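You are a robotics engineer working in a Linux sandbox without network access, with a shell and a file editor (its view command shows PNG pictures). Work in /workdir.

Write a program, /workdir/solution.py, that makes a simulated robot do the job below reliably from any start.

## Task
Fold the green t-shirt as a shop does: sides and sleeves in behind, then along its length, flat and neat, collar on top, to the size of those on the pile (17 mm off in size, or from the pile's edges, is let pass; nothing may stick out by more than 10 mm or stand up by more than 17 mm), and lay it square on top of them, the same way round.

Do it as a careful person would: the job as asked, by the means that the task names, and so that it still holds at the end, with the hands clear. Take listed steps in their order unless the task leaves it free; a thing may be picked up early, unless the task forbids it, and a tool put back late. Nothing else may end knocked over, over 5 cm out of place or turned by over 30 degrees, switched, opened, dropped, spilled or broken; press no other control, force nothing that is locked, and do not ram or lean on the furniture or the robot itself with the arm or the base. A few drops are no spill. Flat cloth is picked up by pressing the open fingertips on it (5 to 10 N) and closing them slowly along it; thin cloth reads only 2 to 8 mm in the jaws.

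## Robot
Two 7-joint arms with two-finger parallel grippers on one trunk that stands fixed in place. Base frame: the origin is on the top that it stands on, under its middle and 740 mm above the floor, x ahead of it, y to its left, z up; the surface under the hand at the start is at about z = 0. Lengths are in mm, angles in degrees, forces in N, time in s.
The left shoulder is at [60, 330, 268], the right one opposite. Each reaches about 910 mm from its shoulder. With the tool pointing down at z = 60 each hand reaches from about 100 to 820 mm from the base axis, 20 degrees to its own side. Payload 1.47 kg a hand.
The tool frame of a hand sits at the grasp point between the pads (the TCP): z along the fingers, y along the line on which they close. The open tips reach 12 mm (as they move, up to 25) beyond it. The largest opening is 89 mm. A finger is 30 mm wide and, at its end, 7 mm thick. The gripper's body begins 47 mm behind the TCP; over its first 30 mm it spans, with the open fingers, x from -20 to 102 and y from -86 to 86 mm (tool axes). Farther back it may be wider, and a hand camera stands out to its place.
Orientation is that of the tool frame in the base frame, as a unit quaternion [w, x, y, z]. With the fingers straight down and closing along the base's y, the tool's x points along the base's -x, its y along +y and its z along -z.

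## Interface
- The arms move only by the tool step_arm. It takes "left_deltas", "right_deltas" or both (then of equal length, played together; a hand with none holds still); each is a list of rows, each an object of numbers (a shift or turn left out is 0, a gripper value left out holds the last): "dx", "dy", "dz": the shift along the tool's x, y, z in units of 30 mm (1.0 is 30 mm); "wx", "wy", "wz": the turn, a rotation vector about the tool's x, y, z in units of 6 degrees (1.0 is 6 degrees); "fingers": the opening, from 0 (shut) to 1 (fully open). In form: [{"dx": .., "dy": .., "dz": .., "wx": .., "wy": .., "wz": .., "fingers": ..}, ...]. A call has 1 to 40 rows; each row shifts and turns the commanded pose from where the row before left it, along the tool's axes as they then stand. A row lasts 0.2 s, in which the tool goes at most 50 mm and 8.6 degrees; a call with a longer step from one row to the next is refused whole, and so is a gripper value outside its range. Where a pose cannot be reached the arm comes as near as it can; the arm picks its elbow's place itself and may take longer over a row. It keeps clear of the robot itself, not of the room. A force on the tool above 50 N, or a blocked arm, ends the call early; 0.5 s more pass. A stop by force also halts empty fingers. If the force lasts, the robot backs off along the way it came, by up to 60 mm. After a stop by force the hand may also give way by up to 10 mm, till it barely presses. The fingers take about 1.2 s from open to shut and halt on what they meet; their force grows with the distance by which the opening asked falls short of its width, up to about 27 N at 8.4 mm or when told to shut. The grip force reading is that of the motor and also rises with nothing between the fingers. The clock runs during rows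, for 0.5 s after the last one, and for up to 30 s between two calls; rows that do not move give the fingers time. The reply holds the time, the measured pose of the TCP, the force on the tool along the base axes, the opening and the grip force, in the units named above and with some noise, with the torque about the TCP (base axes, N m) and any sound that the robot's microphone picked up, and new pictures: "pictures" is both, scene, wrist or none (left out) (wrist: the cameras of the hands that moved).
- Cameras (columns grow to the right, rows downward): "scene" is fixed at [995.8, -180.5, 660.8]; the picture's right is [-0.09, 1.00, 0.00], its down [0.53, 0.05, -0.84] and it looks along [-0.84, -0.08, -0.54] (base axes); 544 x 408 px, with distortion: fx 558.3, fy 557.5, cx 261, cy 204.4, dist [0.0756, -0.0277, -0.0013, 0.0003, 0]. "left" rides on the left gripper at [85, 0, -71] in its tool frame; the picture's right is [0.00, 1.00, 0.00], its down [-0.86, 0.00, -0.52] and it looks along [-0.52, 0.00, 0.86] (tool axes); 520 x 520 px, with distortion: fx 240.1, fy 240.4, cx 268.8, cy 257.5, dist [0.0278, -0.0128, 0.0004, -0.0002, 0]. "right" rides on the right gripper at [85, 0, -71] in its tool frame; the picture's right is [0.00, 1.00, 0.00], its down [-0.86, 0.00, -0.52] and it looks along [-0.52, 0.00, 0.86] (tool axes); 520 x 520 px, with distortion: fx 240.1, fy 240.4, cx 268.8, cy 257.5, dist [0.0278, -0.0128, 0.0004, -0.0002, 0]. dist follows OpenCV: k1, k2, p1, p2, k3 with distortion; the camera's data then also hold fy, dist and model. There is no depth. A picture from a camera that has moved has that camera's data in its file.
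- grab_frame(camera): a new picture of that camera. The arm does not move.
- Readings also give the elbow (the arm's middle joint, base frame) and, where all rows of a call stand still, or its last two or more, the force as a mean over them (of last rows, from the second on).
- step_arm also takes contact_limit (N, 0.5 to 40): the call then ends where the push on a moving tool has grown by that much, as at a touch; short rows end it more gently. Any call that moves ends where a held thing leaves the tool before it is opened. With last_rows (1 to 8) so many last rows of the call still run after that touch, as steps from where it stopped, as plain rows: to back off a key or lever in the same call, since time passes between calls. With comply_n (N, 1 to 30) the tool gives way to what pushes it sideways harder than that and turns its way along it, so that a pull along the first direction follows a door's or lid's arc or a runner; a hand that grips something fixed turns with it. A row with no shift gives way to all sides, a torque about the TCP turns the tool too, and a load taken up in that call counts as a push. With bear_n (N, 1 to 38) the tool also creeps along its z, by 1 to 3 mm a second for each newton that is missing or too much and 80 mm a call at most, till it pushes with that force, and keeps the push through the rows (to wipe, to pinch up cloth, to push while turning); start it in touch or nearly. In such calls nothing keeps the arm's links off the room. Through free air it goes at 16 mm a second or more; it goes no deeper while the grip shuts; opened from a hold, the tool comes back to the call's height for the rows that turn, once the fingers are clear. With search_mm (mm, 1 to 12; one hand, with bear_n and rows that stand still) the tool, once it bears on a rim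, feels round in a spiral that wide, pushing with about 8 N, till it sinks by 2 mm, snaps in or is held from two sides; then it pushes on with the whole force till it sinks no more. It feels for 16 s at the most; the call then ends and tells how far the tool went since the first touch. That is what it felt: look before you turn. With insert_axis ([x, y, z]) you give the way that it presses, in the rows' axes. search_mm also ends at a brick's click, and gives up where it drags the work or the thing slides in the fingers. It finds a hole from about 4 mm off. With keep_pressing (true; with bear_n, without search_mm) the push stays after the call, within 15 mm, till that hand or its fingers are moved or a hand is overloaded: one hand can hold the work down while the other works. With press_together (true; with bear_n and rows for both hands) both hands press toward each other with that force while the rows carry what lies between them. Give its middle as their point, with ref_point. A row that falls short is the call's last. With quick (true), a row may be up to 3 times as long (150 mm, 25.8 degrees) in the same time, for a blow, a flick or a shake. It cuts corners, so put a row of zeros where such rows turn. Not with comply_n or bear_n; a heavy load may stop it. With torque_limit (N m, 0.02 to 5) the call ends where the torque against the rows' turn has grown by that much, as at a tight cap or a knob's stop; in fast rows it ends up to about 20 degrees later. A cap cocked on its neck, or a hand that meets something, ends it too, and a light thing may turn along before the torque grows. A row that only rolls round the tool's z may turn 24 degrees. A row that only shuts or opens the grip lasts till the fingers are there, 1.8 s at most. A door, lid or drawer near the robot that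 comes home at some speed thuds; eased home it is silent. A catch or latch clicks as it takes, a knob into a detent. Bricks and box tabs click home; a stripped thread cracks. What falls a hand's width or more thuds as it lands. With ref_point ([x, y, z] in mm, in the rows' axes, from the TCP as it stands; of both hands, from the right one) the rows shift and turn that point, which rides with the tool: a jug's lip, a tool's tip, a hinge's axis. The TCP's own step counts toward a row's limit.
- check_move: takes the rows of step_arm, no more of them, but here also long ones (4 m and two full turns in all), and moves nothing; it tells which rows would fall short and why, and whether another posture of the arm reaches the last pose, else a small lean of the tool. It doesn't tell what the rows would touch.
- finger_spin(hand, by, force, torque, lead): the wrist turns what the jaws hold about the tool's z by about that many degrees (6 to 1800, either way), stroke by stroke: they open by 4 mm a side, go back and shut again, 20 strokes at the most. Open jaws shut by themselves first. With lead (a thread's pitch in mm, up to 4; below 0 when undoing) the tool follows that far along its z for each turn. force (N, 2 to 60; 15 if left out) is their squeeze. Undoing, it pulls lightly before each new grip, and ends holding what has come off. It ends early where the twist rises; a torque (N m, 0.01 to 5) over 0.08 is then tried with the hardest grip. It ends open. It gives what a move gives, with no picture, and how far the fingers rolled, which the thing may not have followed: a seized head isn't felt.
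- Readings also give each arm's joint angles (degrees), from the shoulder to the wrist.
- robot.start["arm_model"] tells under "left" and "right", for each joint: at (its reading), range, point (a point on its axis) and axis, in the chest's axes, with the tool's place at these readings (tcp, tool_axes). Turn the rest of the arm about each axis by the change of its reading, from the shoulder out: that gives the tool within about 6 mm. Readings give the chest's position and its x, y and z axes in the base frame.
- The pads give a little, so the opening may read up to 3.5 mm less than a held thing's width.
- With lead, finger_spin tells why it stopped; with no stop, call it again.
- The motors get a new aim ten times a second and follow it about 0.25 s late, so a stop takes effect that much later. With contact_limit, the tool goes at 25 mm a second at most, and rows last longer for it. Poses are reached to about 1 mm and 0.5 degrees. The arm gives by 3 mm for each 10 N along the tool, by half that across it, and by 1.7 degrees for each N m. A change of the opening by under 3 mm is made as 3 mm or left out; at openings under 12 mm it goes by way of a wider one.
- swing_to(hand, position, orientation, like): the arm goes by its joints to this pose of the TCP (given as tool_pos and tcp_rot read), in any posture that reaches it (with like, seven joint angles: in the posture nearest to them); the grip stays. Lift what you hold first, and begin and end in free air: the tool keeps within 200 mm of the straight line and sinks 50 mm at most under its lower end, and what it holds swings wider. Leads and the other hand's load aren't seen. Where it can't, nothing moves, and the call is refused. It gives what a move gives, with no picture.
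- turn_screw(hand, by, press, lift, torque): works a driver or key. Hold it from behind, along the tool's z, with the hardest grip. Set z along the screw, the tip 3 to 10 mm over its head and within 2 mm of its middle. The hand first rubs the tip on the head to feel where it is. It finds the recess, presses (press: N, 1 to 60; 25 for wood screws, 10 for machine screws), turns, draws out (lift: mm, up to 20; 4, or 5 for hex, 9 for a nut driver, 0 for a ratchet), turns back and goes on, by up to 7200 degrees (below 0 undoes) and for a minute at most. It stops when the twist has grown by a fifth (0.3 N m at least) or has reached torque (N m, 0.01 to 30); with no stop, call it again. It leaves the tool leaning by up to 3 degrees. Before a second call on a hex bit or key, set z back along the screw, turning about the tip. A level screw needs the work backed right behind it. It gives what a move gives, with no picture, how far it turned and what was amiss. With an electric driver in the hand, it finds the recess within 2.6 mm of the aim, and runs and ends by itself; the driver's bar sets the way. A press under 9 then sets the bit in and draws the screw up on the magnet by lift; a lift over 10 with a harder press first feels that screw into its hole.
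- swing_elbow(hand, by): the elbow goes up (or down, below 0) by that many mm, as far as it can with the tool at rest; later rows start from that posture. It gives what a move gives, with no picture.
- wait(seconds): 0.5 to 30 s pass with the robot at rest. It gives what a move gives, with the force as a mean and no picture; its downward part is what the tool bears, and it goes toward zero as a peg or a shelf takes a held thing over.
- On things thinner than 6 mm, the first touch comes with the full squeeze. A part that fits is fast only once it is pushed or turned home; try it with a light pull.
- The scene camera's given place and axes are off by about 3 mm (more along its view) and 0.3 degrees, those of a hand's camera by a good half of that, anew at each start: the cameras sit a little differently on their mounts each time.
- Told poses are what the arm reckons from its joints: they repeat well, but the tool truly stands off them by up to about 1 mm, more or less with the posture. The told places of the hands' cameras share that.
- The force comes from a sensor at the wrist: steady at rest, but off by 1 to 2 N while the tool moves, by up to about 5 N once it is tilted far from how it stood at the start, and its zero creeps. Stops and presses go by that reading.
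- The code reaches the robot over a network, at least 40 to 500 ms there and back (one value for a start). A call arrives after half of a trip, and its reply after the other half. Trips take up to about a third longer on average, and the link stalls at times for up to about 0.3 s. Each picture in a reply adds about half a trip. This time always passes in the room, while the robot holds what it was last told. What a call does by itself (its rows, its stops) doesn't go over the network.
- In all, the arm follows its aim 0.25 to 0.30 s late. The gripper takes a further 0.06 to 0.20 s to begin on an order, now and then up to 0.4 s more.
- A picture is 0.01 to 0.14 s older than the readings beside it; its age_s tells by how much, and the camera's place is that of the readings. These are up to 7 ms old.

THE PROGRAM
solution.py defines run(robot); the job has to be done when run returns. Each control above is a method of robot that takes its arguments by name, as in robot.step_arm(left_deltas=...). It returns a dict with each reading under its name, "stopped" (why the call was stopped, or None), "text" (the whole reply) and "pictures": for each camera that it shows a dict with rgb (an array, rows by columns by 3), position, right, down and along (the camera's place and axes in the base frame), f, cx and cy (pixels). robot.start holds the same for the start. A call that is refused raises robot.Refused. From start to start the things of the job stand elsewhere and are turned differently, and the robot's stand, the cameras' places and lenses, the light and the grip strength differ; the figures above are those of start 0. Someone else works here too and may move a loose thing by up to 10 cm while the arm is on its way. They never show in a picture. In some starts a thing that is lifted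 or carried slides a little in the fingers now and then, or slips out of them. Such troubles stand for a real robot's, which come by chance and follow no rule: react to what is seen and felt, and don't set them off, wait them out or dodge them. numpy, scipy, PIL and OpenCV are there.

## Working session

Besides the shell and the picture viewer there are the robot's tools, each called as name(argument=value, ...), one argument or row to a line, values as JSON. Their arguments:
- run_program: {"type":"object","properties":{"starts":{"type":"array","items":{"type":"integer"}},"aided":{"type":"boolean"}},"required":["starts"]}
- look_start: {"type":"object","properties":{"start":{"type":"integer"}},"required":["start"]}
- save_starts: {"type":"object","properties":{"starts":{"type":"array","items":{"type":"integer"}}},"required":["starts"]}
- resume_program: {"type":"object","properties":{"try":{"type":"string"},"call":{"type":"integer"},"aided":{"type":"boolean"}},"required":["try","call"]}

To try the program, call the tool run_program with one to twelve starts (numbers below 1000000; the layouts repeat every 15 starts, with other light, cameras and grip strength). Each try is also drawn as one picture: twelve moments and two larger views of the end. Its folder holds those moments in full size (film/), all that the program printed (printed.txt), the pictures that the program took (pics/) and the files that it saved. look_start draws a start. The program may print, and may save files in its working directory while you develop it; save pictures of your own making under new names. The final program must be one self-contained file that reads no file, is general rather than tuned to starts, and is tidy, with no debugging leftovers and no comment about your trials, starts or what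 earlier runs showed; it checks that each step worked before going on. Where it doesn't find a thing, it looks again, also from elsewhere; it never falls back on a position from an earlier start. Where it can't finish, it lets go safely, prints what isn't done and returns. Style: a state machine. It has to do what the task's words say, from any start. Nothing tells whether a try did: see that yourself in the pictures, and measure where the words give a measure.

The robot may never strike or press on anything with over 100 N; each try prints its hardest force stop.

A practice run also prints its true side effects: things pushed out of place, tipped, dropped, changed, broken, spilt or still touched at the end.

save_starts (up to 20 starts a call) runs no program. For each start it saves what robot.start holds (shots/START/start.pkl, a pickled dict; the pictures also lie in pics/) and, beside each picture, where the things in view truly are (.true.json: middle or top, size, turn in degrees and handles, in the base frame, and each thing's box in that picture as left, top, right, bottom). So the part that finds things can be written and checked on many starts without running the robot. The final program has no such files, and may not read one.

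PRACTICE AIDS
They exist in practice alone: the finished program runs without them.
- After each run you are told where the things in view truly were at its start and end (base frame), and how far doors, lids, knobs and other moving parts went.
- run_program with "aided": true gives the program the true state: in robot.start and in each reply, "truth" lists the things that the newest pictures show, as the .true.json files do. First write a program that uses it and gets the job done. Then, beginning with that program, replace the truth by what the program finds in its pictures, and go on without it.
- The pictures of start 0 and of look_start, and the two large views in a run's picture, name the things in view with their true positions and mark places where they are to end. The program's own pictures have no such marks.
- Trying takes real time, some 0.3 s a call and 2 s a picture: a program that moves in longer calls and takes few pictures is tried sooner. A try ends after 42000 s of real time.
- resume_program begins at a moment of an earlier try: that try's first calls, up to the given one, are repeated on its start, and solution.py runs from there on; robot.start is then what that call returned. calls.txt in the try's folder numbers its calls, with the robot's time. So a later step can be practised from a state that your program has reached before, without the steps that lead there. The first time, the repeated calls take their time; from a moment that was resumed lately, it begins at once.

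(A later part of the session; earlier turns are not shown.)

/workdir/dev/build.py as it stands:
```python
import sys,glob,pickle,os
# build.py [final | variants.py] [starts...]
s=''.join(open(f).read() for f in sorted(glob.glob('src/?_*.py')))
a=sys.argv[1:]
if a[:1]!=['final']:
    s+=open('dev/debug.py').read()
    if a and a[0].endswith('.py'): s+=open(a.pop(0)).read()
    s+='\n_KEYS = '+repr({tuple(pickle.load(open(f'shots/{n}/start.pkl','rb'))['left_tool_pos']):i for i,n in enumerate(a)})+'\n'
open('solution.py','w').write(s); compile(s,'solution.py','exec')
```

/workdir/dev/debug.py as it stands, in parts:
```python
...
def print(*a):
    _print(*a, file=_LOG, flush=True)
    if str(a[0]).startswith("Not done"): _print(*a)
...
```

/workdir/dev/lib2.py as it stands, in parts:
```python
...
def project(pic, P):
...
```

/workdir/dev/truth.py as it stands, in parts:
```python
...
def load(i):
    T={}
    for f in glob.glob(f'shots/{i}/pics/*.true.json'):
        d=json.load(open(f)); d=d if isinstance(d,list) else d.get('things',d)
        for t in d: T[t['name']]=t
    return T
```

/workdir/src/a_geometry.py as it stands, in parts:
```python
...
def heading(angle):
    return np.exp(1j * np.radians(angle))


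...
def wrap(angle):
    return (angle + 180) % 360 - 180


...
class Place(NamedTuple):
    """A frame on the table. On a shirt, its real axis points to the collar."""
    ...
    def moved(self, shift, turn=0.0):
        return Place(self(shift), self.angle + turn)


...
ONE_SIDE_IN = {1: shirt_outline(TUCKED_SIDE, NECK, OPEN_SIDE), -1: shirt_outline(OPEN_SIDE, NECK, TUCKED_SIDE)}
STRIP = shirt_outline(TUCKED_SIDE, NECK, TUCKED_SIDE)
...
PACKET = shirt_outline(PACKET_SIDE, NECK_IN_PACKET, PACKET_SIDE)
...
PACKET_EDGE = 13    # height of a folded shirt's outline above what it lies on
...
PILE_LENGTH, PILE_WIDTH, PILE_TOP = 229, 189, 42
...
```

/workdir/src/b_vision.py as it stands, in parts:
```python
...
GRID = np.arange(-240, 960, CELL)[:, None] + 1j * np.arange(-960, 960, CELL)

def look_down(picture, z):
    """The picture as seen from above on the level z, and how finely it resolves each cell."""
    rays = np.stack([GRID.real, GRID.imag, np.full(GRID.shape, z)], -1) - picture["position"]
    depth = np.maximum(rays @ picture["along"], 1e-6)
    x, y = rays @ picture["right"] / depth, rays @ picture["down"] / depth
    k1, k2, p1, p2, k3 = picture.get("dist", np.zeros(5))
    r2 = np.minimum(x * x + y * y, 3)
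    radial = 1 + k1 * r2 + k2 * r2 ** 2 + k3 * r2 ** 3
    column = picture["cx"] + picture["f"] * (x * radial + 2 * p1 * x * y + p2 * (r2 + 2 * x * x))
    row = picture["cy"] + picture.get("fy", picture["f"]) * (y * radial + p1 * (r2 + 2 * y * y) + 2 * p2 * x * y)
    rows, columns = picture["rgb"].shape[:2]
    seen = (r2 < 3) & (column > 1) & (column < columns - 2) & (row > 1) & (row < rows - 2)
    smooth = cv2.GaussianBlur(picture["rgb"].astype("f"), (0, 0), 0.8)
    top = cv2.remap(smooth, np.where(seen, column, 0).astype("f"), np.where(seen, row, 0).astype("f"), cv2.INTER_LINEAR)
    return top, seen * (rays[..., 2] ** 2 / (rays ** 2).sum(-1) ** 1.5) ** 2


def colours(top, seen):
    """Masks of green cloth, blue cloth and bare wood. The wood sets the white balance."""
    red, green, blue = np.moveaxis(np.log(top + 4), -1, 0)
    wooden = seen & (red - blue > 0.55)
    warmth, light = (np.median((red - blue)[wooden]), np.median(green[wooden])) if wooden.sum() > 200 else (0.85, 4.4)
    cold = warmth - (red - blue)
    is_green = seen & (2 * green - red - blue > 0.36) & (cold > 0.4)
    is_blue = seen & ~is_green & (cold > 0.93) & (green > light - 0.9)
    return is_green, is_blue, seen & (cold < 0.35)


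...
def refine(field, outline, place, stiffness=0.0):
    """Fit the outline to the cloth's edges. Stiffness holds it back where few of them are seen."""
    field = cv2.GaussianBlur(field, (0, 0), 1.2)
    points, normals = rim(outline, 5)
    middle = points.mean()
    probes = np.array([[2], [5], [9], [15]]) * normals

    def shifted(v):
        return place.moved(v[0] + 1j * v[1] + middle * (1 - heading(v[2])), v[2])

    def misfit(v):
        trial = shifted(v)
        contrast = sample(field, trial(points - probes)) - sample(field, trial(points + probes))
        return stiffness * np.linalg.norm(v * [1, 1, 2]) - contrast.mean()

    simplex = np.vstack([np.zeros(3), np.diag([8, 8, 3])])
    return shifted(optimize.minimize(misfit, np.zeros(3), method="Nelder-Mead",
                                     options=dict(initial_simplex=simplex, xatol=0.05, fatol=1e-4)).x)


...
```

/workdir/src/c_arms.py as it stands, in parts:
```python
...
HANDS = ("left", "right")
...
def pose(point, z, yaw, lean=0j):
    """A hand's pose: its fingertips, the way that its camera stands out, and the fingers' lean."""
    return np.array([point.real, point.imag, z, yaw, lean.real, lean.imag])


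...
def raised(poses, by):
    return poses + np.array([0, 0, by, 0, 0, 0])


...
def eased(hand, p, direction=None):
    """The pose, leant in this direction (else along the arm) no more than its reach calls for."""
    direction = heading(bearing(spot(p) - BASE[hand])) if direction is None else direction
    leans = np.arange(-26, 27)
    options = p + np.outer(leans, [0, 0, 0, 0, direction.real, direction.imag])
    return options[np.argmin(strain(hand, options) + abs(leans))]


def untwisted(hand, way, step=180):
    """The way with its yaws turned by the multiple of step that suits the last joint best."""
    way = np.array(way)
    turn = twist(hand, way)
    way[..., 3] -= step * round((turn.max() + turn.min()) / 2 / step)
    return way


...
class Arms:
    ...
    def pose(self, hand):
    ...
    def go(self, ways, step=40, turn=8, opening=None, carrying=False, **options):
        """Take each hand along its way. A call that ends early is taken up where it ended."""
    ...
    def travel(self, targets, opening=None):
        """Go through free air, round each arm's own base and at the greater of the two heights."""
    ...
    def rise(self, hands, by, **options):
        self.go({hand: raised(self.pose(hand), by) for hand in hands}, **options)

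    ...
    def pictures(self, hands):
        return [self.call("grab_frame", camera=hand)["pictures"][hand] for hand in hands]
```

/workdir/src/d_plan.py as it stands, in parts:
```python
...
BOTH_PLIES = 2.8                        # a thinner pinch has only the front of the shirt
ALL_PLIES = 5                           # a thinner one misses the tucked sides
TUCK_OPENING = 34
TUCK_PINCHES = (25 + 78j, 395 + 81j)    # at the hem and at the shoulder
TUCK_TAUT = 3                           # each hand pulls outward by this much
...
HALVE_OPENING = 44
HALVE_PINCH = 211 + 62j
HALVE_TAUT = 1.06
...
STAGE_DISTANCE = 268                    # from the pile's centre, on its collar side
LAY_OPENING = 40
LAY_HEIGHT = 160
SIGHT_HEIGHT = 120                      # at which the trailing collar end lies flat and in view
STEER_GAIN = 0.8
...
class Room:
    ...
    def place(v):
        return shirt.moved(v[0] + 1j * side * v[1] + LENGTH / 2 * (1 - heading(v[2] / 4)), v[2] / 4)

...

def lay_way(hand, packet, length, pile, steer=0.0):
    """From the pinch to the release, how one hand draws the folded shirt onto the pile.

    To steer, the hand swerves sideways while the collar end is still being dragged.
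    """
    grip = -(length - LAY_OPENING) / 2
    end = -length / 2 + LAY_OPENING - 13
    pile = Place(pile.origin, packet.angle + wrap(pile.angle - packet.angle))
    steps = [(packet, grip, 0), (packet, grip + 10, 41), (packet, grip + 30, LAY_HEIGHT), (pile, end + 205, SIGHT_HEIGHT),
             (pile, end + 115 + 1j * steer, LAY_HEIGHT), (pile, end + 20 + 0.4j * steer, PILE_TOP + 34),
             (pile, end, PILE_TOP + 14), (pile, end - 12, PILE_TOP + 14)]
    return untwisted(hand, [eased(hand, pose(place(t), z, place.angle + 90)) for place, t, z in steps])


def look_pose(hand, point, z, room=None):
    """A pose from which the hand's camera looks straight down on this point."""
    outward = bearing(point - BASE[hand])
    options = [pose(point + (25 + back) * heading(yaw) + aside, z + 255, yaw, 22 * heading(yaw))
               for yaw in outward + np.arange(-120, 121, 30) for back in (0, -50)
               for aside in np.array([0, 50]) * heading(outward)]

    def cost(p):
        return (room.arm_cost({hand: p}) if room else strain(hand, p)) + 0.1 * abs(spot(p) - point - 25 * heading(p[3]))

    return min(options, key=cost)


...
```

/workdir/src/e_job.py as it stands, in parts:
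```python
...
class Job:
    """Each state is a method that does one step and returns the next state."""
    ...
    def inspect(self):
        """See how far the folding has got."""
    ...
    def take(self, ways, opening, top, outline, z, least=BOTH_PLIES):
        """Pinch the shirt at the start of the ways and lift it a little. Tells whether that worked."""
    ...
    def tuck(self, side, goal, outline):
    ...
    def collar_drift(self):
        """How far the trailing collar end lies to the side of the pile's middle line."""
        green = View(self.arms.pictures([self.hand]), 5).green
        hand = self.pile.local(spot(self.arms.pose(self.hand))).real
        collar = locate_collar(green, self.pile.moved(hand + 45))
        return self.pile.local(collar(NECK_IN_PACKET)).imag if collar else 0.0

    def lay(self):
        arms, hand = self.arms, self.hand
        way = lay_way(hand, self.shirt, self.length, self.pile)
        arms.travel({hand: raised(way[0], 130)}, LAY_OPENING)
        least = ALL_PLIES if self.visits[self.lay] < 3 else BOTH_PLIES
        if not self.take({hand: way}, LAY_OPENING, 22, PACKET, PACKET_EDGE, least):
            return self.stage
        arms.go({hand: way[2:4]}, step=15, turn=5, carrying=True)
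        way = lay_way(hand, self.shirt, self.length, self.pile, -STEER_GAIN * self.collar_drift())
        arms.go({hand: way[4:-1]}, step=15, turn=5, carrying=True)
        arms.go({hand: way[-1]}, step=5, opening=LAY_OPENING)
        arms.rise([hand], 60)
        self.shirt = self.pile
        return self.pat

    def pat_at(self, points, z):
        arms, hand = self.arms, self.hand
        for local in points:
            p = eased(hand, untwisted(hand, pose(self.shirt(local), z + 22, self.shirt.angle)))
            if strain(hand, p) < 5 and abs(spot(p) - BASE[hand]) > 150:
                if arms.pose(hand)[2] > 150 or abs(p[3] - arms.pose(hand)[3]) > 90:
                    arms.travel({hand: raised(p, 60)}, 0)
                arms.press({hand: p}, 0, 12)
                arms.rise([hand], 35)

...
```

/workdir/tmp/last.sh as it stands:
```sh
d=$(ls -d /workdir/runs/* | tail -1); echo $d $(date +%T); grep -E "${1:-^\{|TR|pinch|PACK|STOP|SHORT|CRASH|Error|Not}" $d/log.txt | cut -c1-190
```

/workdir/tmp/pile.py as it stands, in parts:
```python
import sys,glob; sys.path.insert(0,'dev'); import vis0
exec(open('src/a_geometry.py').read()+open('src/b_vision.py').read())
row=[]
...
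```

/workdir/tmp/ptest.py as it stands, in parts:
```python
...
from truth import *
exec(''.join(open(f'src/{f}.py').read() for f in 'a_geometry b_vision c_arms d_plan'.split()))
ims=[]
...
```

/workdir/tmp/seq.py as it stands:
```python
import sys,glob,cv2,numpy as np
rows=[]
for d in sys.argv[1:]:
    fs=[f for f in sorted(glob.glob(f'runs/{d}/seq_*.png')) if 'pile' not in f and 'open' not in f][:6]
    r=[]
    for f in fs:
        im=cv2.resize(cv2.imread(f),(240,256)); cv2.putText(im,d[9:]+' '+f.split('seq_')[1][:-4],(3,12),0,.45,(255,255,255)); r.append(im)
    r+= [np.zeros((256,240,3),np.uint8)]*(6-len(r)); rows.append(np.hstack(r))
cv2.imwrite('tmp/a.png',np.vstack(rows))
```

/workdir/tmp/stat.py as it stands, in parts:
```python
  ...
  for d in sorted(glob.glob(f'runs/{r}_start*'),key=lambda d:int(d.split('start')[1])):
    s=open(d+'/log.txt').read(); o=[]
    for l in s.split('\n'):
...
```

```bash
cd /workdir && python3 - <<'E'
def sub(f,a,b):
    s=open(f).read(); assert s.count(a)==1,(f,a,s.count(a)); open(f,'w').write(s.replace(a,b))
b='src/b_vision.py'; e='src/e_job.py'; d='src/d_plan.py'
s=open(b).read(); i=s.index('def look_down'); j=s.index('def colours')
s=s[:i]+'''def project(picture, points, z):
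    """The columns and rows at which points on the level z show, and how finely they are resolved there."""
    rays = np.stack([points.real, points.imag, np.full(points.shape, z)], -1) - picture["position"]
    depth = np.maximum(rays @ picture["along"], 1e-6)
    x, y = rays @ picture["right"] / depth, rays @ picture["down"] / depth
    k1, k2, p1, p2, k3 = picture.get("dist", np.zeros(5))
    r2 = np.minimum(x * x + y * y, 3)
    radial = 1 + k1 * r2 + k2 * r2 ** 2 + k3 * r2 ** 3
    column = picture["cx"] + picture["f"] * (x * radial + 2 * p1 * x * y + p2 * (r2 + 2 * x * x))
    row = picture["cy"] + picture.get("fy", picture["f"]) * (y * radial + p1 * (r2 + 2 * y * y) + 2 * p2 * x * y)
    rows, columns = picture["rgb"].shape[:2]
    seen = (r2 < 3) & (column > 1) & (column < columns - 2) & (row > 1) & (row < rows - 2)
    pixels = [np.where(seen, index, 0).astype("f") for index in (column, row)]
    return pixels, seen * (rays[..., 2] ** 2 / (rays ** 2).sum(-1) ** 1.5) ** 2


def blur(image, sigma):
    return cv2.GaussianBlur(image, (0, 0), sigma)


def look_down(picture, z):
    """The picture as seen from above on the level z, and how finely it resolves each cell."""
    pixels, fineness = project(picture, GRID, z)
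    return cv2.remap(blur(picture["rgb"].astype("f"), 0.8), *pixels, cv2.INTER_LINEAR), fineness


'''+s[j:]
s=s.replace('field = cv2.GaussianBlur(field, (0, 0), 1.2)','field = blur(field, 1.2)')
open(b,'w').write(s)
sub(d,'HALVE_PINCH = 211 + 62j','HALVE_PINCH = 214 + 61j')
sub(d,'TUCK_PINCHES = (25 + 78j, 395 + 81j) ','TUCK_PINCHES = (25 + 78j, 395 + 79j) ')
s=open(d).read(); i=s.index('def lay_way'); j=s.index('def look_pose')
s=s[:i]+'''def lay_way(hand, packet, length, pile, opening=LAY_OPENINGS[0], steer=0.0):
    """From the pinch to the release, how one hand draws the folded shirt onto the pile.

    To steer, the hand swerves sideways while the collar end is still being dragged.
    """
    grip = (opening - length) / 2
    end = -length / 2 + 0.75 * opening - 3 - 0.2j * steer
    pile = Place(pile.origin, packet.angle + wrap(pile.angle - packet.angle))
    steps = [(packet, grip, 0), (packet, grip + 10, 41), (packet, grip + 30, LAY_HEIGHT),
             (pile, end.real + 205, SIGHT_HEIGHT - opening / 2), (pile, end.real + 115 + 1j * steer, LAY_HEIGHT),
             (pile, end + 20 + 0.4j * steer, PILE_TOP + 34), (pile, end, PILE_TOP + 14), (pile, end - 12, PILE_TOP + 14)]
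    return untwisted(hand, [eased(hand, pose(place(t), z, place.angle + 90)) for place, t, z in steps])


'''+s[j:]
s=s.replace('LAY_OPENING = 40','LAY_OPENINGS = (40, 62)                 # the second is for a fold whose inner plies lie deep').replace('SIGHT_HEIGHT = 120 ','SIGHT_HEIGHT = 140 ')
open(d,'w').write(s)
s=open(e).read(); i=s.index('    def lay(self)'); j=s.index('    def pat_at')
s=s[:i]+'''    def lay(self):
        arms, hand = self.arms, self.hand
        opening, least = (LAY_OPENINGS[0], ALL_PLIES) if self.visits[self.lay] < 2 else (LAY_OPENINGS[1], BOTH_PLIES)
        way = lay_way(hand, self.shirt, self.length, self.pile, opening)
        arms.travel({hand: raised(way[0], 130)}, opening)
        if not self.take({hand: way}, opening, 22, PACKET, PACKET_EDGE, least):
            return self.stage
        arms.go({hand: way[2:4]}, step=15, turn=5, carrying=True)
        way = lay_way(hand, self.shirt, self.length, self.pile, opening, -STEER_GAIN * self.collar_drift())
        arms.go({hand: way[4:-1]}, step=15, turn=5, carrying=True)
        arms.go({hand: way[-1]}, step=5, opening=opening)
        arms.rise([hand], 60)
        self.shirt = self.pile
        return self.pat

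'''+s[j:]
open(e,'w').write(s)
E
cat >> dev/debug.py <<'E'


def _scan2(self, tag):
    import pickle
    pics = list(_D["pics"]); axis = heading(self.shirt.angle)
    self.arms.go({h: self.arms.pose(h) + pose(-70j * self.side * axis, 0, 0) for h in HANDS})
    pics += self.arms.pictures(HANDS)
    T = [t["top_z"] for t in self.arms.readings.get("truth", []) if "green" in t["name"]]
    print("  SCAN2", tag, T)
    pickle.dump((pics, tuple(self.shirt), T), open(f"scan2_{tag}.pkl", "wb"))
E
cat > dev/v6.py <<'E'

RETUCK = 0; QUICK = False
_halve0 = Job.halve
def halve(self):
    _D["job"] = self
    if "pics" not in _D: self.inspect()
    _scan2(self, f"s{self.visits[self.halve]}")
    if self.visits[self.halve] <= RETUCK:
        return self.tuck(-self.side, self.shirt, STRIP)
    return _halve0(self)
Job.halve = halve
_pat0 = Job.pat_at
Job.pat_at = lambda self, *a: None if QUICK else _pat0(self, *a)
E
python3 dev/res.py 039_start9 lay dev/v6.py 'dict(LAY_OPENINGS=(62,62),ALL_PLIES=2,QUICK=True)'
```

```text
call 88
```

resume_program(
  try="039_start9",
  call=88,
  aided=true,
)

```text
start 9: the program ran to its end; ended at 219 s after 41 calls; force stops 0; side effects: none; picture: runs/043_start9/film.png
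truly, at the start (base frame, mm): green t-shirt middle [297.0, 95.0, 2.0], its own corners (two of the hem, then the upper outer ends) [[194.0, -171.0, 2.0], [516.0, -87.0, 2.0], [511.0, 270.0, 3.0], [25.0, 139.0, 1.0]], the middle of its top edge [245.0, 291.0, 2.0], 100% lying open; folded blue t-shirt middle [215.0, 567.0, 31.0], turned -99.0 degrees; folded yellow t-shirt middle [223.0, 552.0, 10.0], turned -102.0 degrees
truly, at the end (base frame, mm): green t-shirt middle [208.0, 559.0, 57.0], its own corners (two of the hem, then the upper outer ends) [[307.0, 589.0, 44.0], [303.0, 479.0, 56.0], [263.0, 608.0, 48.0], [236.0, 510.0, 70.0]], the middle of its top edge [324.0, 563.0, 43.0], 26% lying open
```

```bash
cd /workdir && sh tmp/last.sh 'pinch|EMPTY|PACK|DRIFT|STOP|SHORT|CRASH|Not|MOVED'; python3 dev/res.py 039_start9 halve dev/v6.py 'dict(RETUCK=1,STOP_AT=("stage",))'
```

```text
/workdir/runs/043_start9 15:34:05
  PACK staged 236x199 [180, 176, 192, 175, 176] off (-6,-3)@4.7  own (-15,39)(-21,-15)(34,43)(24,-63) neck (110,-4) top 54
  pinch [(7.9, 6.9, 60, 54)]
  DRIFT -6.0 (272,1)
  PACK laid 225x186 [165, 170, 177, 184, 184] off (7,-1)@2.2  own (90,34)(102,-75)(44,47)(31,-54) neck (111,11) top 48 blue (2,-1)@-1
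  PACK end 226x186 [166, 171, 177, 183, 184] off (6,-1)@2.3  own (90,34)(102,-75)(44,47)(31,-54) neck (111,11) top 48 blue (2,-1)@-1
call 44
```

resume_program(
  try="039_start9",
  call=44,
  aided=true,
)

```text
start 9: the program ran to its end; ended at 158 s after 49 calls; force stops 0; side effects: none; picture: runs/044_start9/film.png
truly, at the start (base frame, mm): green t-shirt middle [297.0, 95.0, 2.0], its own corners (two of the hem, then the upper outer ends) [[194.0, -171.0, 2.0], [516.0, -87.0, 2.0], [511.0, 270.0, 3.0], [25.0, 139.0, 1.0]], the middle of its top edge [245.0, 291.0, 2.0], 100% lying open; folded blue t-shirt middle [215.0, 567.0, 31.0], turned -99.0 degrees; folded yellow t-shirt middle [223.0, 552.0, 10.0], turned -102.0 degrees
truly, at the end (base frame, mm): green t-shirt middle [452.0, 73.0, 17.0], its own corners (two of the hem, then the upper outer ends) [[410.0, 76.0, 2.0], [469.0, 99.0, 2.0], [388.0, 107.0, 10.0], [485.0, 122.0, 36.0]], the middle of its top edge [412.0, 180.0, 2.0], 27% lying open; folded blue t-shirt middle [215.0, 567.0, 31.0], turned -99.0 degrees
```

```bash
cd /workdir && sh tmp/last.sh 'pinch|EMPTY|PACK|DRIFT|STOP|SHORT|CRASH|Not|MOVED|FIT|SCAN'; python3 tmp/hm.py end 043; cp tmp/a.png tmp/b.png; python3 tmp/seq.py 044_start9; python3 -c "
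import cv2,numpy as np
a=cv2.imread('tmp/a.png');b=cv2.imread('tmp/b.png');b=np.hstack([b[:270],b[270:]])[:256];cv2.imwrite('tmp/a.png',np.hstack([b,a[:,:720]]))"
```

```text
/workdir/runs/044_start9 15:47:57
{'RETUCK': 1, 'STOP_AT': ('stage',)}
  FIT strip ok (502,-98)@108.2 1.00/0.00 -90/83 -82/85 -81/84 -83/84 -86/80  own (5,14)(3,-47)(341,65)(338,-57) neck (428,0) top 38
  SCAN2 s1 [38.0]
  pinch [(2.5, 4.8, -73, 75), (4.2, 4.8, -53, -54)]
  FIT strip ok (489,-100)@108.0 1.00/0.00 -93/84 -87/85 -85/86 -84/82 -83/79  own (8,9)(7,-53)(336,65)(337,-55) neck (429,2) top 35
  SCAN2 s2 [35.0]
  pinch [(8.5, 6.0, -157, -142), (6.5, 4.5, -111, 139)]
043_start9 end true top [48.0] pct [12. 24. 41. 43.]
```

View /workdir/tmp/a.png

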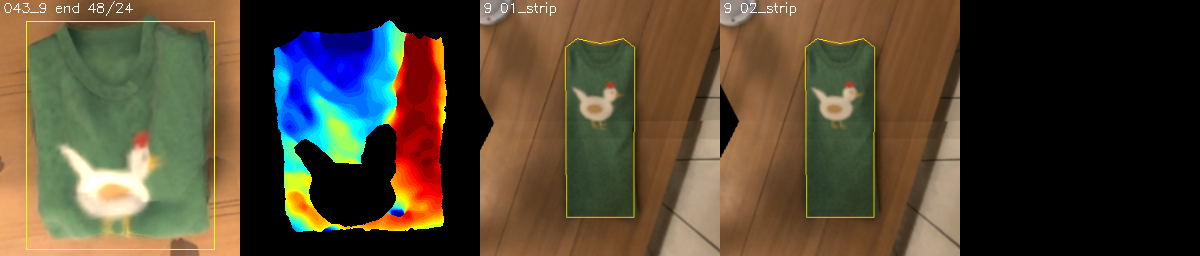

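```bash
cd /workdir && cat > dev/v7.py <<'E'

S, PEAK = 0, 0
_tw = tuck_ways; _W0 = TUCK_WAY
def tuck_second_side(self):
    global TUCK_WAY
    _D["job"], _D["state"] = self, "tuck_second_side"; print("[0|0] tuck_second_side")
    w = (0, .35, .7, 1, .75, .45, .15, 0, 0); u = (0, 0, .3, 1, .3, 0, 0, 0, 0)
    TUCK_WAY = tuple((a, i - S * k, z + PEAK * m) for (a, i, z), k, m in zip(_W0, w, u))
    return self.tuck(-self.side, self.shirt.moved(1j * self.side * S), ONE_SIDE_IN[self.side])
Job.tuck_second_side = tuck_second_side
def halve(self):
    _scan2(self, "strip")
Job.halve = halve
VARIANTS = [dict(S=0), dict(S=12), dict(S=24)]
E
python3 dev/build.py dev/v7.py 28 34 43 49 58 64 73 79 88 94 103 109
```

```text
(no output)
```

run_program(
  starts=[28,34,43,49,58,64,73,79,88,94,103,109],
  aided=true,
)

```text
start 28: the program ran to its end; ended at 78 s after 54 calls; force stops 0; side effects: none; picture: runs/045_start28/film.png
truly, at the start (base frame, mm): green t-shirt middle [233.0, 21.0, 2.0], its own corners (two of the hem, then the upper outer ends) [[34.0, -184.0, 2.0], [364.0, -232.0, 2.0], [499.0, 98.0, 3.0], [0.0, 171.0, 3.0]], the middle of its top edge [263.0, 222.0, 2.0], 100% lying open; folded blue t-shirt middle [246.0, 481.0, 31.0], turned -92.0 degrees; folded yellow t-shirt middle [256.0, 470.0, 10.0], turned -95.0 degrees
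truly, at the end (base frame, mm): green t-shirt middle [351.0, 46.0, 7.0], its own corners (two of the hem, then the upper outer ends) [[313.0, -182.0, 2.0], [348.0, -184.0, 1.0], [294.0, 159.0, 2.0], [430.0, 147.0, 6.0]], the middle of its top edge [369.0, 244.0, 2.0], 50% lying open; folded blue t-shirt middle [246.0, 481.0, 31.0], turned -92.0 degrees; folded yellow t-shirt middle [256.0, 470.0, 10.0], turned -95.0 degrees

start 34: the program ran to its end; ended at 78 s after 51 calls; force stops 0; side effects: none; picture: runs/045_start34/film.png
truly, at the start (base frame, mm): green t-shirt middle [271.0, -152.0, 2.0], its own corners (two of the hem, then the upper outer ends) [[193.0, 122.0, 2.0], [-14.0, -138.0, 2.0], [203.0, -421.0, 3.0], [517.0, -26.0, 3.0]], the middle of its top edge [429.0, -279.0, 2.0], 100% lying open
truly, at the end (base frame, mm): green t-shirt middle [395.0, -140.0, 7.0], its own corners (two of the hem, then the upper outer ends) [[231.0, 27.0, 2.0], [211.0, -4.0, 2.0], [521.0, -166.0, 6.0], [431.0, -263.0, 1.0]], the middle of its top edge [548.0, -267.0, 2.0], 49% lying open; folded blue t-shirt middle [689.0, -433.0, 31.0], turned 150.0 degrees; folded yellow t-shirt middle [680.0, -443.0, 10.0], turned 147.0 degrees

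start 43: the program ran to its end; ended at 79 s after 52 calls; force stops 0; side effects: none; picture: runs/045_start43/film.png
truly, at the start (base frame, mm): green t-shirt middle [233.0, 21.0, 2.0], its own corners (two of the hem, then the upper outer ends) [[34.0, -184.0, 2.0], [364.0, -232.0, 2.0], [499.0, 98.0, 3.0], [0.0, 171.0, 3.0]], the middle of its top edge [263.0, 222.0, 2.0], 100% lying open; folded blue t-shirt middle [246.0, 481.0, 31.0], turned -92.0 degrees; folded yellow t-shirt middle [256.0, 470.0, 10.0], turned -95.0 degrees
truly, at the end (base frame, mm): green t-shirt middle [367.0, 41.0, 7.0], its own corners (two of the hem, then the upper outer ends) [[328.0, -186.0, 2.0], [337.0, -185.0, 2.0], [299.0, 163.0, 6.0], [446.0, 142.0, 5.0]], the middle of its top edge [396.0, 238.0, 2.0], 47% lying open; folded blue t-shirt middle [246.0, 481.0, 31.0], turned -92.0 degrees; folded yellow t-shirt middle [256.0, 470.0, 10.0], turned -95.0 degrees

start 49: the program ran to its end; ended at 80 s after 49 calls; force stops 0; side effects: none; picture: runs/045_start49/film.png
truly, at the start (base frame, mm): green t-shirt middle [271.0, -152.0, 2.0], its own corners (two of the hem, then the upper outer ends) [[193.0, 122.0, 2.0], [-14.0, -138.0, 2.0], [203.0, -421.0, 3.0], [517.0, -26.0, 3.0]], the middle of its top edge [429.0, -279.0, 2.0], 100% lying open; folded blue t-shirt middle [689.0, -433.0, 31.0], turned 150.0 degrees; folded yellow t-shirt middle [680.0, -443.0, 10.0], turned 147.0 degrees
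truly, at the end (base frame, mm): green t-shirt middle [388.0, -149.0, 7.0], its own corners (two of the hem, then the upper outer ends) [[223.0, 13.0, 2.0], [202.0, -17.0, 2.0], [521.0, -169.0, 6.0], [458.0, -220.0, 14.0]], the middle of its top edge [541.0, -277.0, 2.0], 50% lying open; folded blue t-shirt middle [689.0, -433.0, 31.0], turned 150.0 degrees; folded yellow t-shirt middle [680.0, -443.0, 10.0], turned 147.0 degrees

start 58: the program ran to its end; ended at 91 s after 55 calls; force stops 0; side effects: none; picture: runs/045_start58/film.png
truly, at the start (base frame, mm): green t-shirt middle [233.0, 21.0, 2.0], its own corners (two of the hem, then the upper outer ends) [[34.0, -184.0, 2.0], [364.0, -232.0, 2.0], [499.0, 98.0, 3.0], [0.0, 171.0, 3.0]], the middle of its top edge [263.0, 222.0, 2.0], 100% lying open; folded blue t-shirt middle [246.0, 481.0, 31.0], turned -92.0 degrees; folded yellow t-shirt middle [256.0, 470.0, 10.0], turned -95.0 degrees
truly, at the end (base frame, mm): green t-shirt middle [358.0, 42.0, 7.0], its own corners (two of the hem, then the upper outer ends) [[307.0, -185.0, 2.0], [337.0, -186.0, 2.0], [297.0, 163.0, 4.0], [421.0, 142.0, 5.0]], the middle of its top edge [382.0, 241.0, 2.0], 49% lying open; folded blue t-shirt middle [246.0, 481.0, 31.0], turned -92.0 degrees; folded yellow t-shirt middle [256.0, 470.0, 10.0], turned -95.0 degrees

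start 64: the program ran to its end; ended at 86 s after 50 calls; force stops 0; side effects: none; picture: runs/045_start64/film.png
truly, at the start (base frame, mm): green t-shirt middle [271.0, -152.0, 2.0], its own corners (two of the hem, then the upper outer ends) [[193.0, 122.0, 2.0], [-14.0, -138.0, 2.0], [203.0, -421.0, 3.0], [517.0, -26.0, 3.0]], the middle of its top edge [429.0, -279.0, 2.0], 100% lying open; folded blue t-shirt middle [689.0, -433.0, 31.0], turned 150.0 degrees; folded yellow t-shirt middle [680.0, -443.0, 10.0], turned 147.0 degrees
truly, at the end (base frame, mm): green t-shirt middle [405.0, -146.0, 7.0], its own corners (two of the hem, then the upper outer ends) [[228.0, 4.0, 2.0], [214.0, -17.0, 1.0], [530.0, -164.0, 5.0], [443.0, -277.0, 1.0]], the middle of its top edge [563.0, -266.0, 2.0], 48% lying open; folded blue t-shirt middle [689.0, -433.0, 31.0], turned 150.0 degrees; folded yellow t-shirt middle [680.0, -443.0, 10.0], turned 147.0 degrees

start 73: the program ran to its end; ended at 105 s after 57 calls; force stops 0; side effects: none; picture: runs/045_start73/film.png
truly, at the start (base frame, mm): green t-shirt middle [233.0, 21.0, 2.0], its own corners (two of the hem, then the upper outer ends) [[34.0, -184.0, 2.0], [364.0, -232.0, 2.0], [499.0, 98.0, 3.0], [0.0, 171.0, 3.0]], the middle of its top edge [263.0, 222.0, 2.0], 100% lying open; folded blue t-shirt middle [246.0, 481.0, 31.0], turned -92.0 degrees; folded yellow t-shirt middle [256.0, 470.0, 10.0], turned -95.0 degrees
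truly, at the end (base frame, mm): green t-shirt middle [351.0, 44.0, 7.0], its own corners (two of the hem, then the upper outer ends) [[313.0, -182.0, 2.0], [346.0, -186.0, 1.0], [345.0, 159.0, 11.0], [430.0, 148.0, 9.0]], the middle of its top edge [371.0, 242.0, 2.0], 51% lying open; folded blue t-shirt middle [246.0, 481.0, 31.0], turned -92.0 degrees; folded yellow t-shirt middle [256.0, 470.0, 10.0], turned -95.0 degrees

start 79: the program ran to its end; ended at 70 s after 48 calls; force stops 0; side effects: none; picture: runs/045_start79/film.png
truly, at the start (base frame, mm): green t-shirt middle [271.0, -152.0, 2.0], its own corners (two of the hem, then the upper outer ends) [[193.0, 122.0, 2.0], [-14.0, -138.0, 2.0], [203.0, -421.0, 3.0], [517.0, -26.0, 3.0]], the middle of its top edge [429.0, -279.0, 2.0], 100% lying open; folded blue t-shirt middle [689.0, -433.0, 31.0], turned 150.0 degrees; folded yellow t-shirt middle [680.0, -443.0, 10.0], turned 147.0 degrees
truly, at the end (base frame, mm): green t-shirt middle [398.0, -136.0, 7.0], its own corners (two of the hem, then the upper outer ends) [[244.0, 45.0, 2.0], [222.0, 5.0, 2.0], [535.0, -158.0, 5.0], [436.0, -252.0, 1.0]], the middle of its top edge [548.0, -267.0, 2.0], 50% lying open; folded blue t-shirt middle [689.0, -433.0, 31.0], turned 150.0 degrees; folded yellow t-shirt middle [680.0, -443.0, 10.0], turned 147.0 degrees

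start 88: the program ran to its end; ended at 85 s after 60 calls; force stops 0; side effects: none; picture: runs/045_start88/film.png
truly, at the start (base frame, mm): green t-shirt middle [233.0, 21.0, 2.0], its own corners (two of the hem, then the upper outer ends) [[34.0, -184.0, 2.0], [364.0, -232.0, 2.0], [499.0, 98.0, 3.0], [0.0, 171.0, 3.0]], the middle of its top edge [263.0, 222.0, 2.0], 100% lying open; folded blue t-shirt middle [246.0, 481.0, 31.0], turned -92.0 degrees; folded yellow t-shirt middle [256.0, 470.0, 10.0], turned -95.0 degrees
truly, at the end (base frame, mm): green t-shirt middle [365.0, 39.0, 7.0], its own corners (two of the hem, then the upper outer ends) [[325.0, -187.0, 2.0], [338.0, -189.0, 2.0], [294.0, 158.0, 5.0], [441.0, 139.0, 5.0]], the middle of its top edge [390.0, 236.0, 2.0], 47% lying open; folded blue t-shirt middle [246.0, 481.0, 31.0], turned -92.0 degrees; folded yellow t-shirt middle [256.0, 470.0, 10.0], turned -95.0 degrees

start 94: the program ran to its end; ended at 86 s after 50 calls; force stops 0; side effects: none; picture: runs/045_start94/film.png
truly, at the start (base frame, mm): green t-shirt middle [271.0, -152.0, 2.0], its own corners (two of the hem, then the upper outer ends) [[193.0, 122.0, 2.0], [-14.0, -138.0, 2.0], [203.0, -421.0, 3.0], [517.0, -26.0, 3.0]], the middle of its top edge [429.0, -279.0, 2.0], 100% lying open; folded blue t-shirt middle [689.0, -433.0, 31.0], turned 150.0 degrees; folded yellow t-shirt middle [680.0, -443.0, 10.0], turned 147.0 degrees
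truly, at the end (base frame, mm): green t-shirt middle [393.0, -164.0, 7.0], its own corners (two of the hem, then the upper outer ends) [[232.0, -2.0, 2.0], [208.0, -25.0, 2.0], [521.0, -178.0, 6.0], [435.0, -293.0, 1.0]], the middle of its top edge [545.0, -292.0, 2.0], 49% lying open; folded blue t-shirt middle [689.0, -433.0, 31.0], turned 150.0 degrees; folded yellow t-shirt middle [680.0, -443.0, 10.0], turned 147.0 degrees

start 103: the program ran to its end; ended at 86 s after 56 calls; force stops 0; side effects: none; picture: runs/045_start103/film.png
truly, at the start (base frame, mm): green t-shirt middle [233.0, 21.0, 2.0], its own corners (two of the hem, then the upper outer ends) [[34.0, -184.0, 2.0], [364.0, -232.0, 2.0], [499.0, 98.0, 3.0], [0.0, 171.0, 3.0]], the middle of its top edge [263.0, 222.0, 2.0], 100% lying open; folded blue t-shirt middle [246.0, 481.0, 31.0], turned -92.0 degrees; folded yellow t-shirt middle [256.0, 470.0, 10.0], turned -95.0 degrees
truly, at the end (base frame, mm): green t-shirt middle [356.0, 44.0, 7.0], its own corners (two of the hem, then the upper outer ends) [[321.0, -181.0, 2.0], [339.0, -188.0, 2.0], [289.0, 159.0, 1.0], [425.0, 154.0, 7.0]], the middle of its top edge [383.0, 240.0, 2.0], 48% lying open; folded blue t-shirt middle [246.0, 481.0, 31.0], turned -92.0 degrees; folded yellow t-shirt middle [256.0, 470.0, 10.0], turned -95.0 degrees

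start 109: the program ran to its end; ended at 88 s after 50 calls; force stops 0; side effects: none; picture: runs/045_start109/film.png
truly, at the start (base frame, mm): green t-shirt middle [271.0, -152.0, 2.0], its own corners (two of the hem, then the upper outer ends) [[193.0, 122.0, 2.0], [-14.0, -138.0, 2.0], [203.0, -421.0, 3.0], [517.0, -26.0, 3.0]], the middle of its top edge [429.0, -279.0, 2.0], 100% lying open
truly, at the end (base frame, mm): green t-shirt middle [404.0, -138.0, 7.0], its own corners (two of the hem, then the upper outer ends) [[232.0, 22.0, 2.0], [219.0, -3.0, 2.0], [527.0, -159.0, 4.0], [438.0, -267.0, 2.0]], the middle of its top edge [562.0, -260.0, 2.0], 48% lying open; folded blue t-shirt middle [689.0, -433.0, 31.0], turned 150.0 degrees; folded yellow t-shirt middle [680.0, -443.0, 10.0], turned 147.0 degrees
```

```bash
cd /workdir; cat > tmp/hs.py <<'E'
import sys,glob,pickle,re,cv2,numpy as np
exec(''.join(open(f'src/{f}.py').read() for f in 'a_geometry b_vision'.split()))
def relief(pictures, points, levels, sigma=4):
    layers=[]
    for p in pictures:
        l=np.log(p['rgb'].astype('f')+4); g=l.mean(-1); g=blur(g,.8)-blur(g,2.2); l=blur(l,1.5)
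        plain=cv2.erode((2*l[...,1]-l[...,0]-l[...,2]>.3).astype('f'),np.ones((7,7))); plain[0,0]=0
        layers.append(np.dstack([plain*g/np.sqrt(blur(g*g,4)+1e-5),plain]))
    C=[];N=[]
    for z in levels:
        v=np.array([cv2.remap(L,*project(p,points,z)[0],cv2.INTER_LINEAR) for p,L in zip(pictures,layers)])
        pairs=blur(v.sum(0)**2-(v**2).sum(0),sigma); C.append(pairs[...,0]/(pairs[...,1]+2))
    C=ndimage.gaussian_filter1d(np.array(C),1,axis=0)
    return ndimage.median_filter(levels[C.argmax(0)],5),C.max(0)
out=[]
ds=[f for n in sys.argv[1:] for f in glob.glob(f'runs/{n}*/scan2_*.pkl')]
ds.sort(key=lambda f:open(f.rsplit('/',1)[0]+'/log.txt').readline())
for f in ds:
    d=f.rsplit('/',1)[0]; pics,P,T=pickle.load(open(f,'rb')); P=Place(*P); log=open(d+'/log.txt').read().split('\n')
    L=np.arange(450,-10,-1.5)[:,None]+1j*np.arange(105,-105,-1.5); H,c=relief(pics,P(L),np.arange(-2,50,1.),5)
    ins=(abs(L.imag)<76)&(L.real>10)&(L.real<415); ok=ins&(c>.12)
    o=[re.sub(r'.*@[-\d.]+ \S+ |neck \S+','',l) for l in log if re.match('  FIT strip ok',l)]
    print(d[5:8],d[14:],log[0][:22],o[-1],'|',np.percentile(H[ok],[50,90,98]),round(ok.sum()/ins.sum(),2))
    im=cv2.applyColorMap(np.uint8(np.clip(H/32*255,0,255)),cv2.COLORMAP_JET)*(c>.12)[...,None]; cv2.putText(im,d[14:]+' '+str(T),(3,10),0,.4,(255,255,255)); out.append(im)
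out+=[out[0]*0]*(-len(out)%7); cv2.imwrite('tmp/a.png',np.vstack([np.hstack(out[k:k+7]) for k in range(0,len(out),7)]))
E
python3 tmp/hs.py 044 045; grep -E "STOP|SHORT|MOVED|EMPTY| NO " runs/045*/log.txt | cut -c1-160
```

```text
044 9 {'RETUCK': 1, 'STOP_AT -93/84 -87/85 -85/86 -84/82 -83/79  own (8,9)(7,-53)(336,65)(337,-55)  top 35 | [17. 30. 33.] 0.79
044 9 {'RETUCK': 1, 'STOP_AT -93/84 -87/85 -85/86 -84/82 -83/79  own (8,9)(7,-53)(336,65)(337,-55)  top 35 | [16. 31. 36.] 0.74
045 94 {'S': 0} -83/86 -86/86 -86/82 -82/82 -80/86  own (5,26)(1,-7)(340,71)(346,-73)  top 23 | [11. 21. 26.] 0.62
045 73 {'S': 0} -85/87 -87/86 -89/86 -86/87 -88/89  own (4,14)(4,-19)(347,17)(344,-68)  top 21 | [11. 22. 26.] 0.89
045 49 {'S': 0} -85/85 -85/86 -85/87 -85/84 -85/87  own (5,28)(7,-8)(352,71)(334,-8)  top 24 | [12. 20. 26.] 0.84
045 28 {'S': 0} -84/84 -86/86 -87/86 -85/84 -85/84  own (3,15)(4,-20)(340,66)(341,-70)  top 31 | [13. 20. 26.] 0.79
045 79 {'S': 12} -86/89 -86/89 -87/88 -86/84 -85/88  own (0,35)(10,-10)(353,71)(340,-65)  top 21 | [12. 17. 22.] 0.88
045 58 {'S': 12} -84/86 -85/84 -85/83 -81/83 -82/82  own (2,24)(5,-6)(346,76)(340,-49)  top 23 | [13. 17. 20.] 0.81
045 34 {'S': 12} -83/85 -84/85 -85/85 -84/82 -82/84  own (1,28)(5,-9)(348,62)(339,-70)  top 24 | [12. 18. 23.] 0.84
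045 103 {'S': 12} -83/84 -83/83 -84/84 -81/84 -81/81  own (5,14)(-0,-5)(340,81)(349,-55)  top 24 | [15. 21. 23.] 0.83
045 109 {'S': 24} -84/87 -85/83 -84/81 -79/81 -76/82  own (-0,21)(5,-6)(344,60)(340,-80)  top 24 | [13. 21. 25.] 0.75
045 64 {'S': 24} -82/83 -82/82 -81/81 -79/79 -77/82  own (3,10)(5,-15)(344,64)(345,-79)  top 23 | [11. 15. 18.] 0.8
045 43 {'S': 24} -80/78 -80/78 -82/78 -82/75 -82/74  own (4,6)(6,-3)(346,80)(345,-68)  top 24 | [11. 16. 20.] 0.84
045 88 {'S': 24} -78/80 -80/78 -81/76 -81/78 -83/77  own (3,15)(2,2)(343,80)(339,-68)  top 25 | [13. 20. 23.] 0.86
```

View /workdir/tmp/a.png

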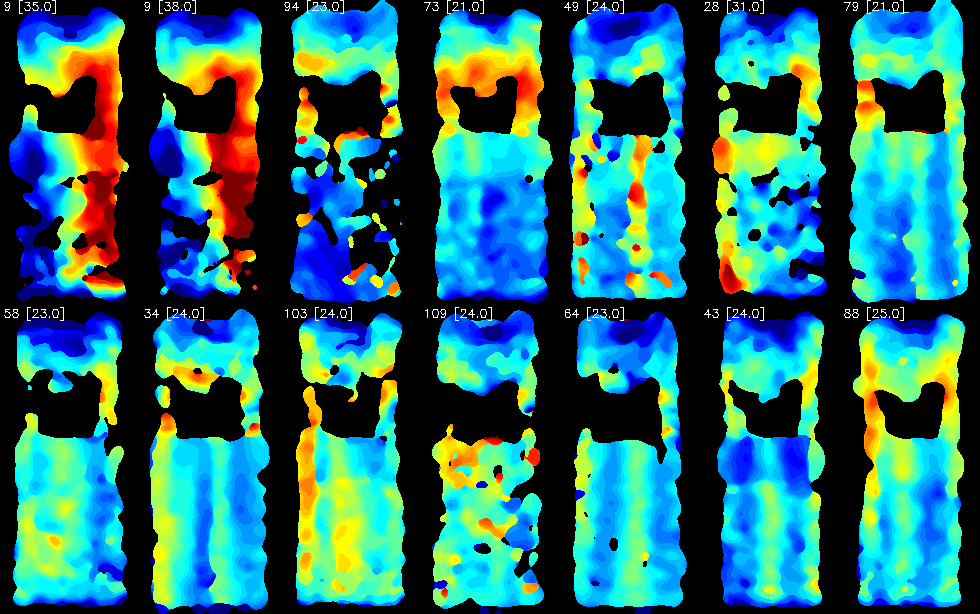

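```bash
cd /workdir && cat >> src/b_vision.py <<'E'

def texture(picture):
    """The grain of the plain green cloth at an even strength, and where that cloth is."""
    log = np.log(picture["rgb"].astype("f") + 4)
    grain = blur(log.mean(-1), 0.8) - blur(log.mean(-1), 2.2)
    plain = cv2.erode((blur(log, 1.5) @ [-1, 2, -1] > 0.3).astype("f"), np.ones((7, 7)))
    plain[0, 0] = 0
    return np.dstack([plain * grain / np.sqrt(blur(grain ** 2, 4) + 1e-5), plain])


def relief(pictures, points, levels):
    """The level at which the pictures agree best on the cloth's grain, for each point where that is clear."""
    textures = [texture(picture) for picture in pictures]
    scores = []
    for z in levels:
        views = np.array([cv2.remap(image, *project(picture, points, z)[0], cv2.INTER_LINEAR)
                          for picture, image in zip(pictures, textures)])
        pairs = blur(views.sum(0) ** 2 - (views ** 2).sum(0), 7)
        scores.append(pairs[..., 0] / (pairs[..., 1] + 2))
    scores = ndimage.gaussian_filter1d(np.array(scores), 1, axis=0)
    return ndimage.minimum_filter(np.where(scores.max(0) > 0.12, levels[scores.argmax(0)], 0), 7)

E
cat > tmp/rl.py <<'E'
import sys,glob,pickle,time,cv2,numpy as np
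exec(''.join(open(f'src/{f}.py').read() for f in 'a_geometry b_vision'.split()))
out=[]
for n in sys.argv[1:]:
  for f in sorted(glob.glob(f'runs/{n}*/scan_*.pkl')):
    pics,P,T=pickle.load(open(f,'rb')); P=Place(*P); L=np.arange(125,-125,-1.)[:,None]+1j*np.arange(105,-105,-1.)
    t=time.time(); H=relief(pics,P(L),np.arange(40,100,1.5))-42; H3=relief(pics[:3],P(L),np.arange(40,100,1.5))-42
    print(f[5:8],f[14:-4],T[0]-42,H.max(),H3.max(),round((H>-10).mean(),2),round(time.time()-t,1),end=' | ')
    im=cv2.applyColorMap(np.uint8(np.clip((H-8)/34*255,0,255)),cv2.COLORMAP_JET)*(H>-10)[...,None]; out.append(im[::2,::2])
out+=[out[0]*0]*(-len(out)%12); cv2.imwrite('tmp/a.png',np.vstack([np.hstack(out[k:k+12]) for k in range(0,len(out),12)]))
E
python3 tmp/rl.py 039 040 041 042 043 027 03[0-7]
```

```text
039 0/scan_end 28.0 29.5 29.5 0.64 0.8 | 039 1/scan_end 28.0 29.5 28.0 0.68 0.7 | 039 10/scan_end 28.0 29.5 29.5 0.6 0.7 | 039 12/scan_end 28.0 28.0 28.0 0.67 0.8 | 039 13/scan_end 28.0 26.5 26.5 0.61 0.8 | 039 2/scan_end 26.0 26.5 26.5 0.6 0.8 | 039 4/scan_end 26.0 23.5 23.5 0.63 0.9 | 039 5/scan_end 26.0 26.5 26.5 0.66 0.8 | 039 6/scan_end 27.0 26.5 26.5 0.6 0.7 | 039 7/scan_end 27.0 31.0 32.5 0.46 0.8 | 039 8/scan_end 28.0 25.0 25.0 0.66 0.8 | 039 9/scan_end 53.0 47.5 49.0 0.61 0.8 | 040 9/scan_end 47.0 41.5 40.0 0.58 0.7 | 041 9/scan_end 50.0 43.0 43.0 0.65 0.7 | 042 8/scan_end 29.0 26.5 26.5 0.67 0.7 | 043 9/scan_end 48.0 43.0 43.0 0.57 0.7 | 034 13/scan_laid 45.0 44.5 44.5 0.54 0.7 | 035 13/scan_laid 39.0 38.5 38.5 0.61 0.8 | 036 13/scan_end 31.0 29.5 29.5 0.62 0.8 | 037 13/scan_end 45.0 41.5 41.5 0.59 0.8 | 
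```

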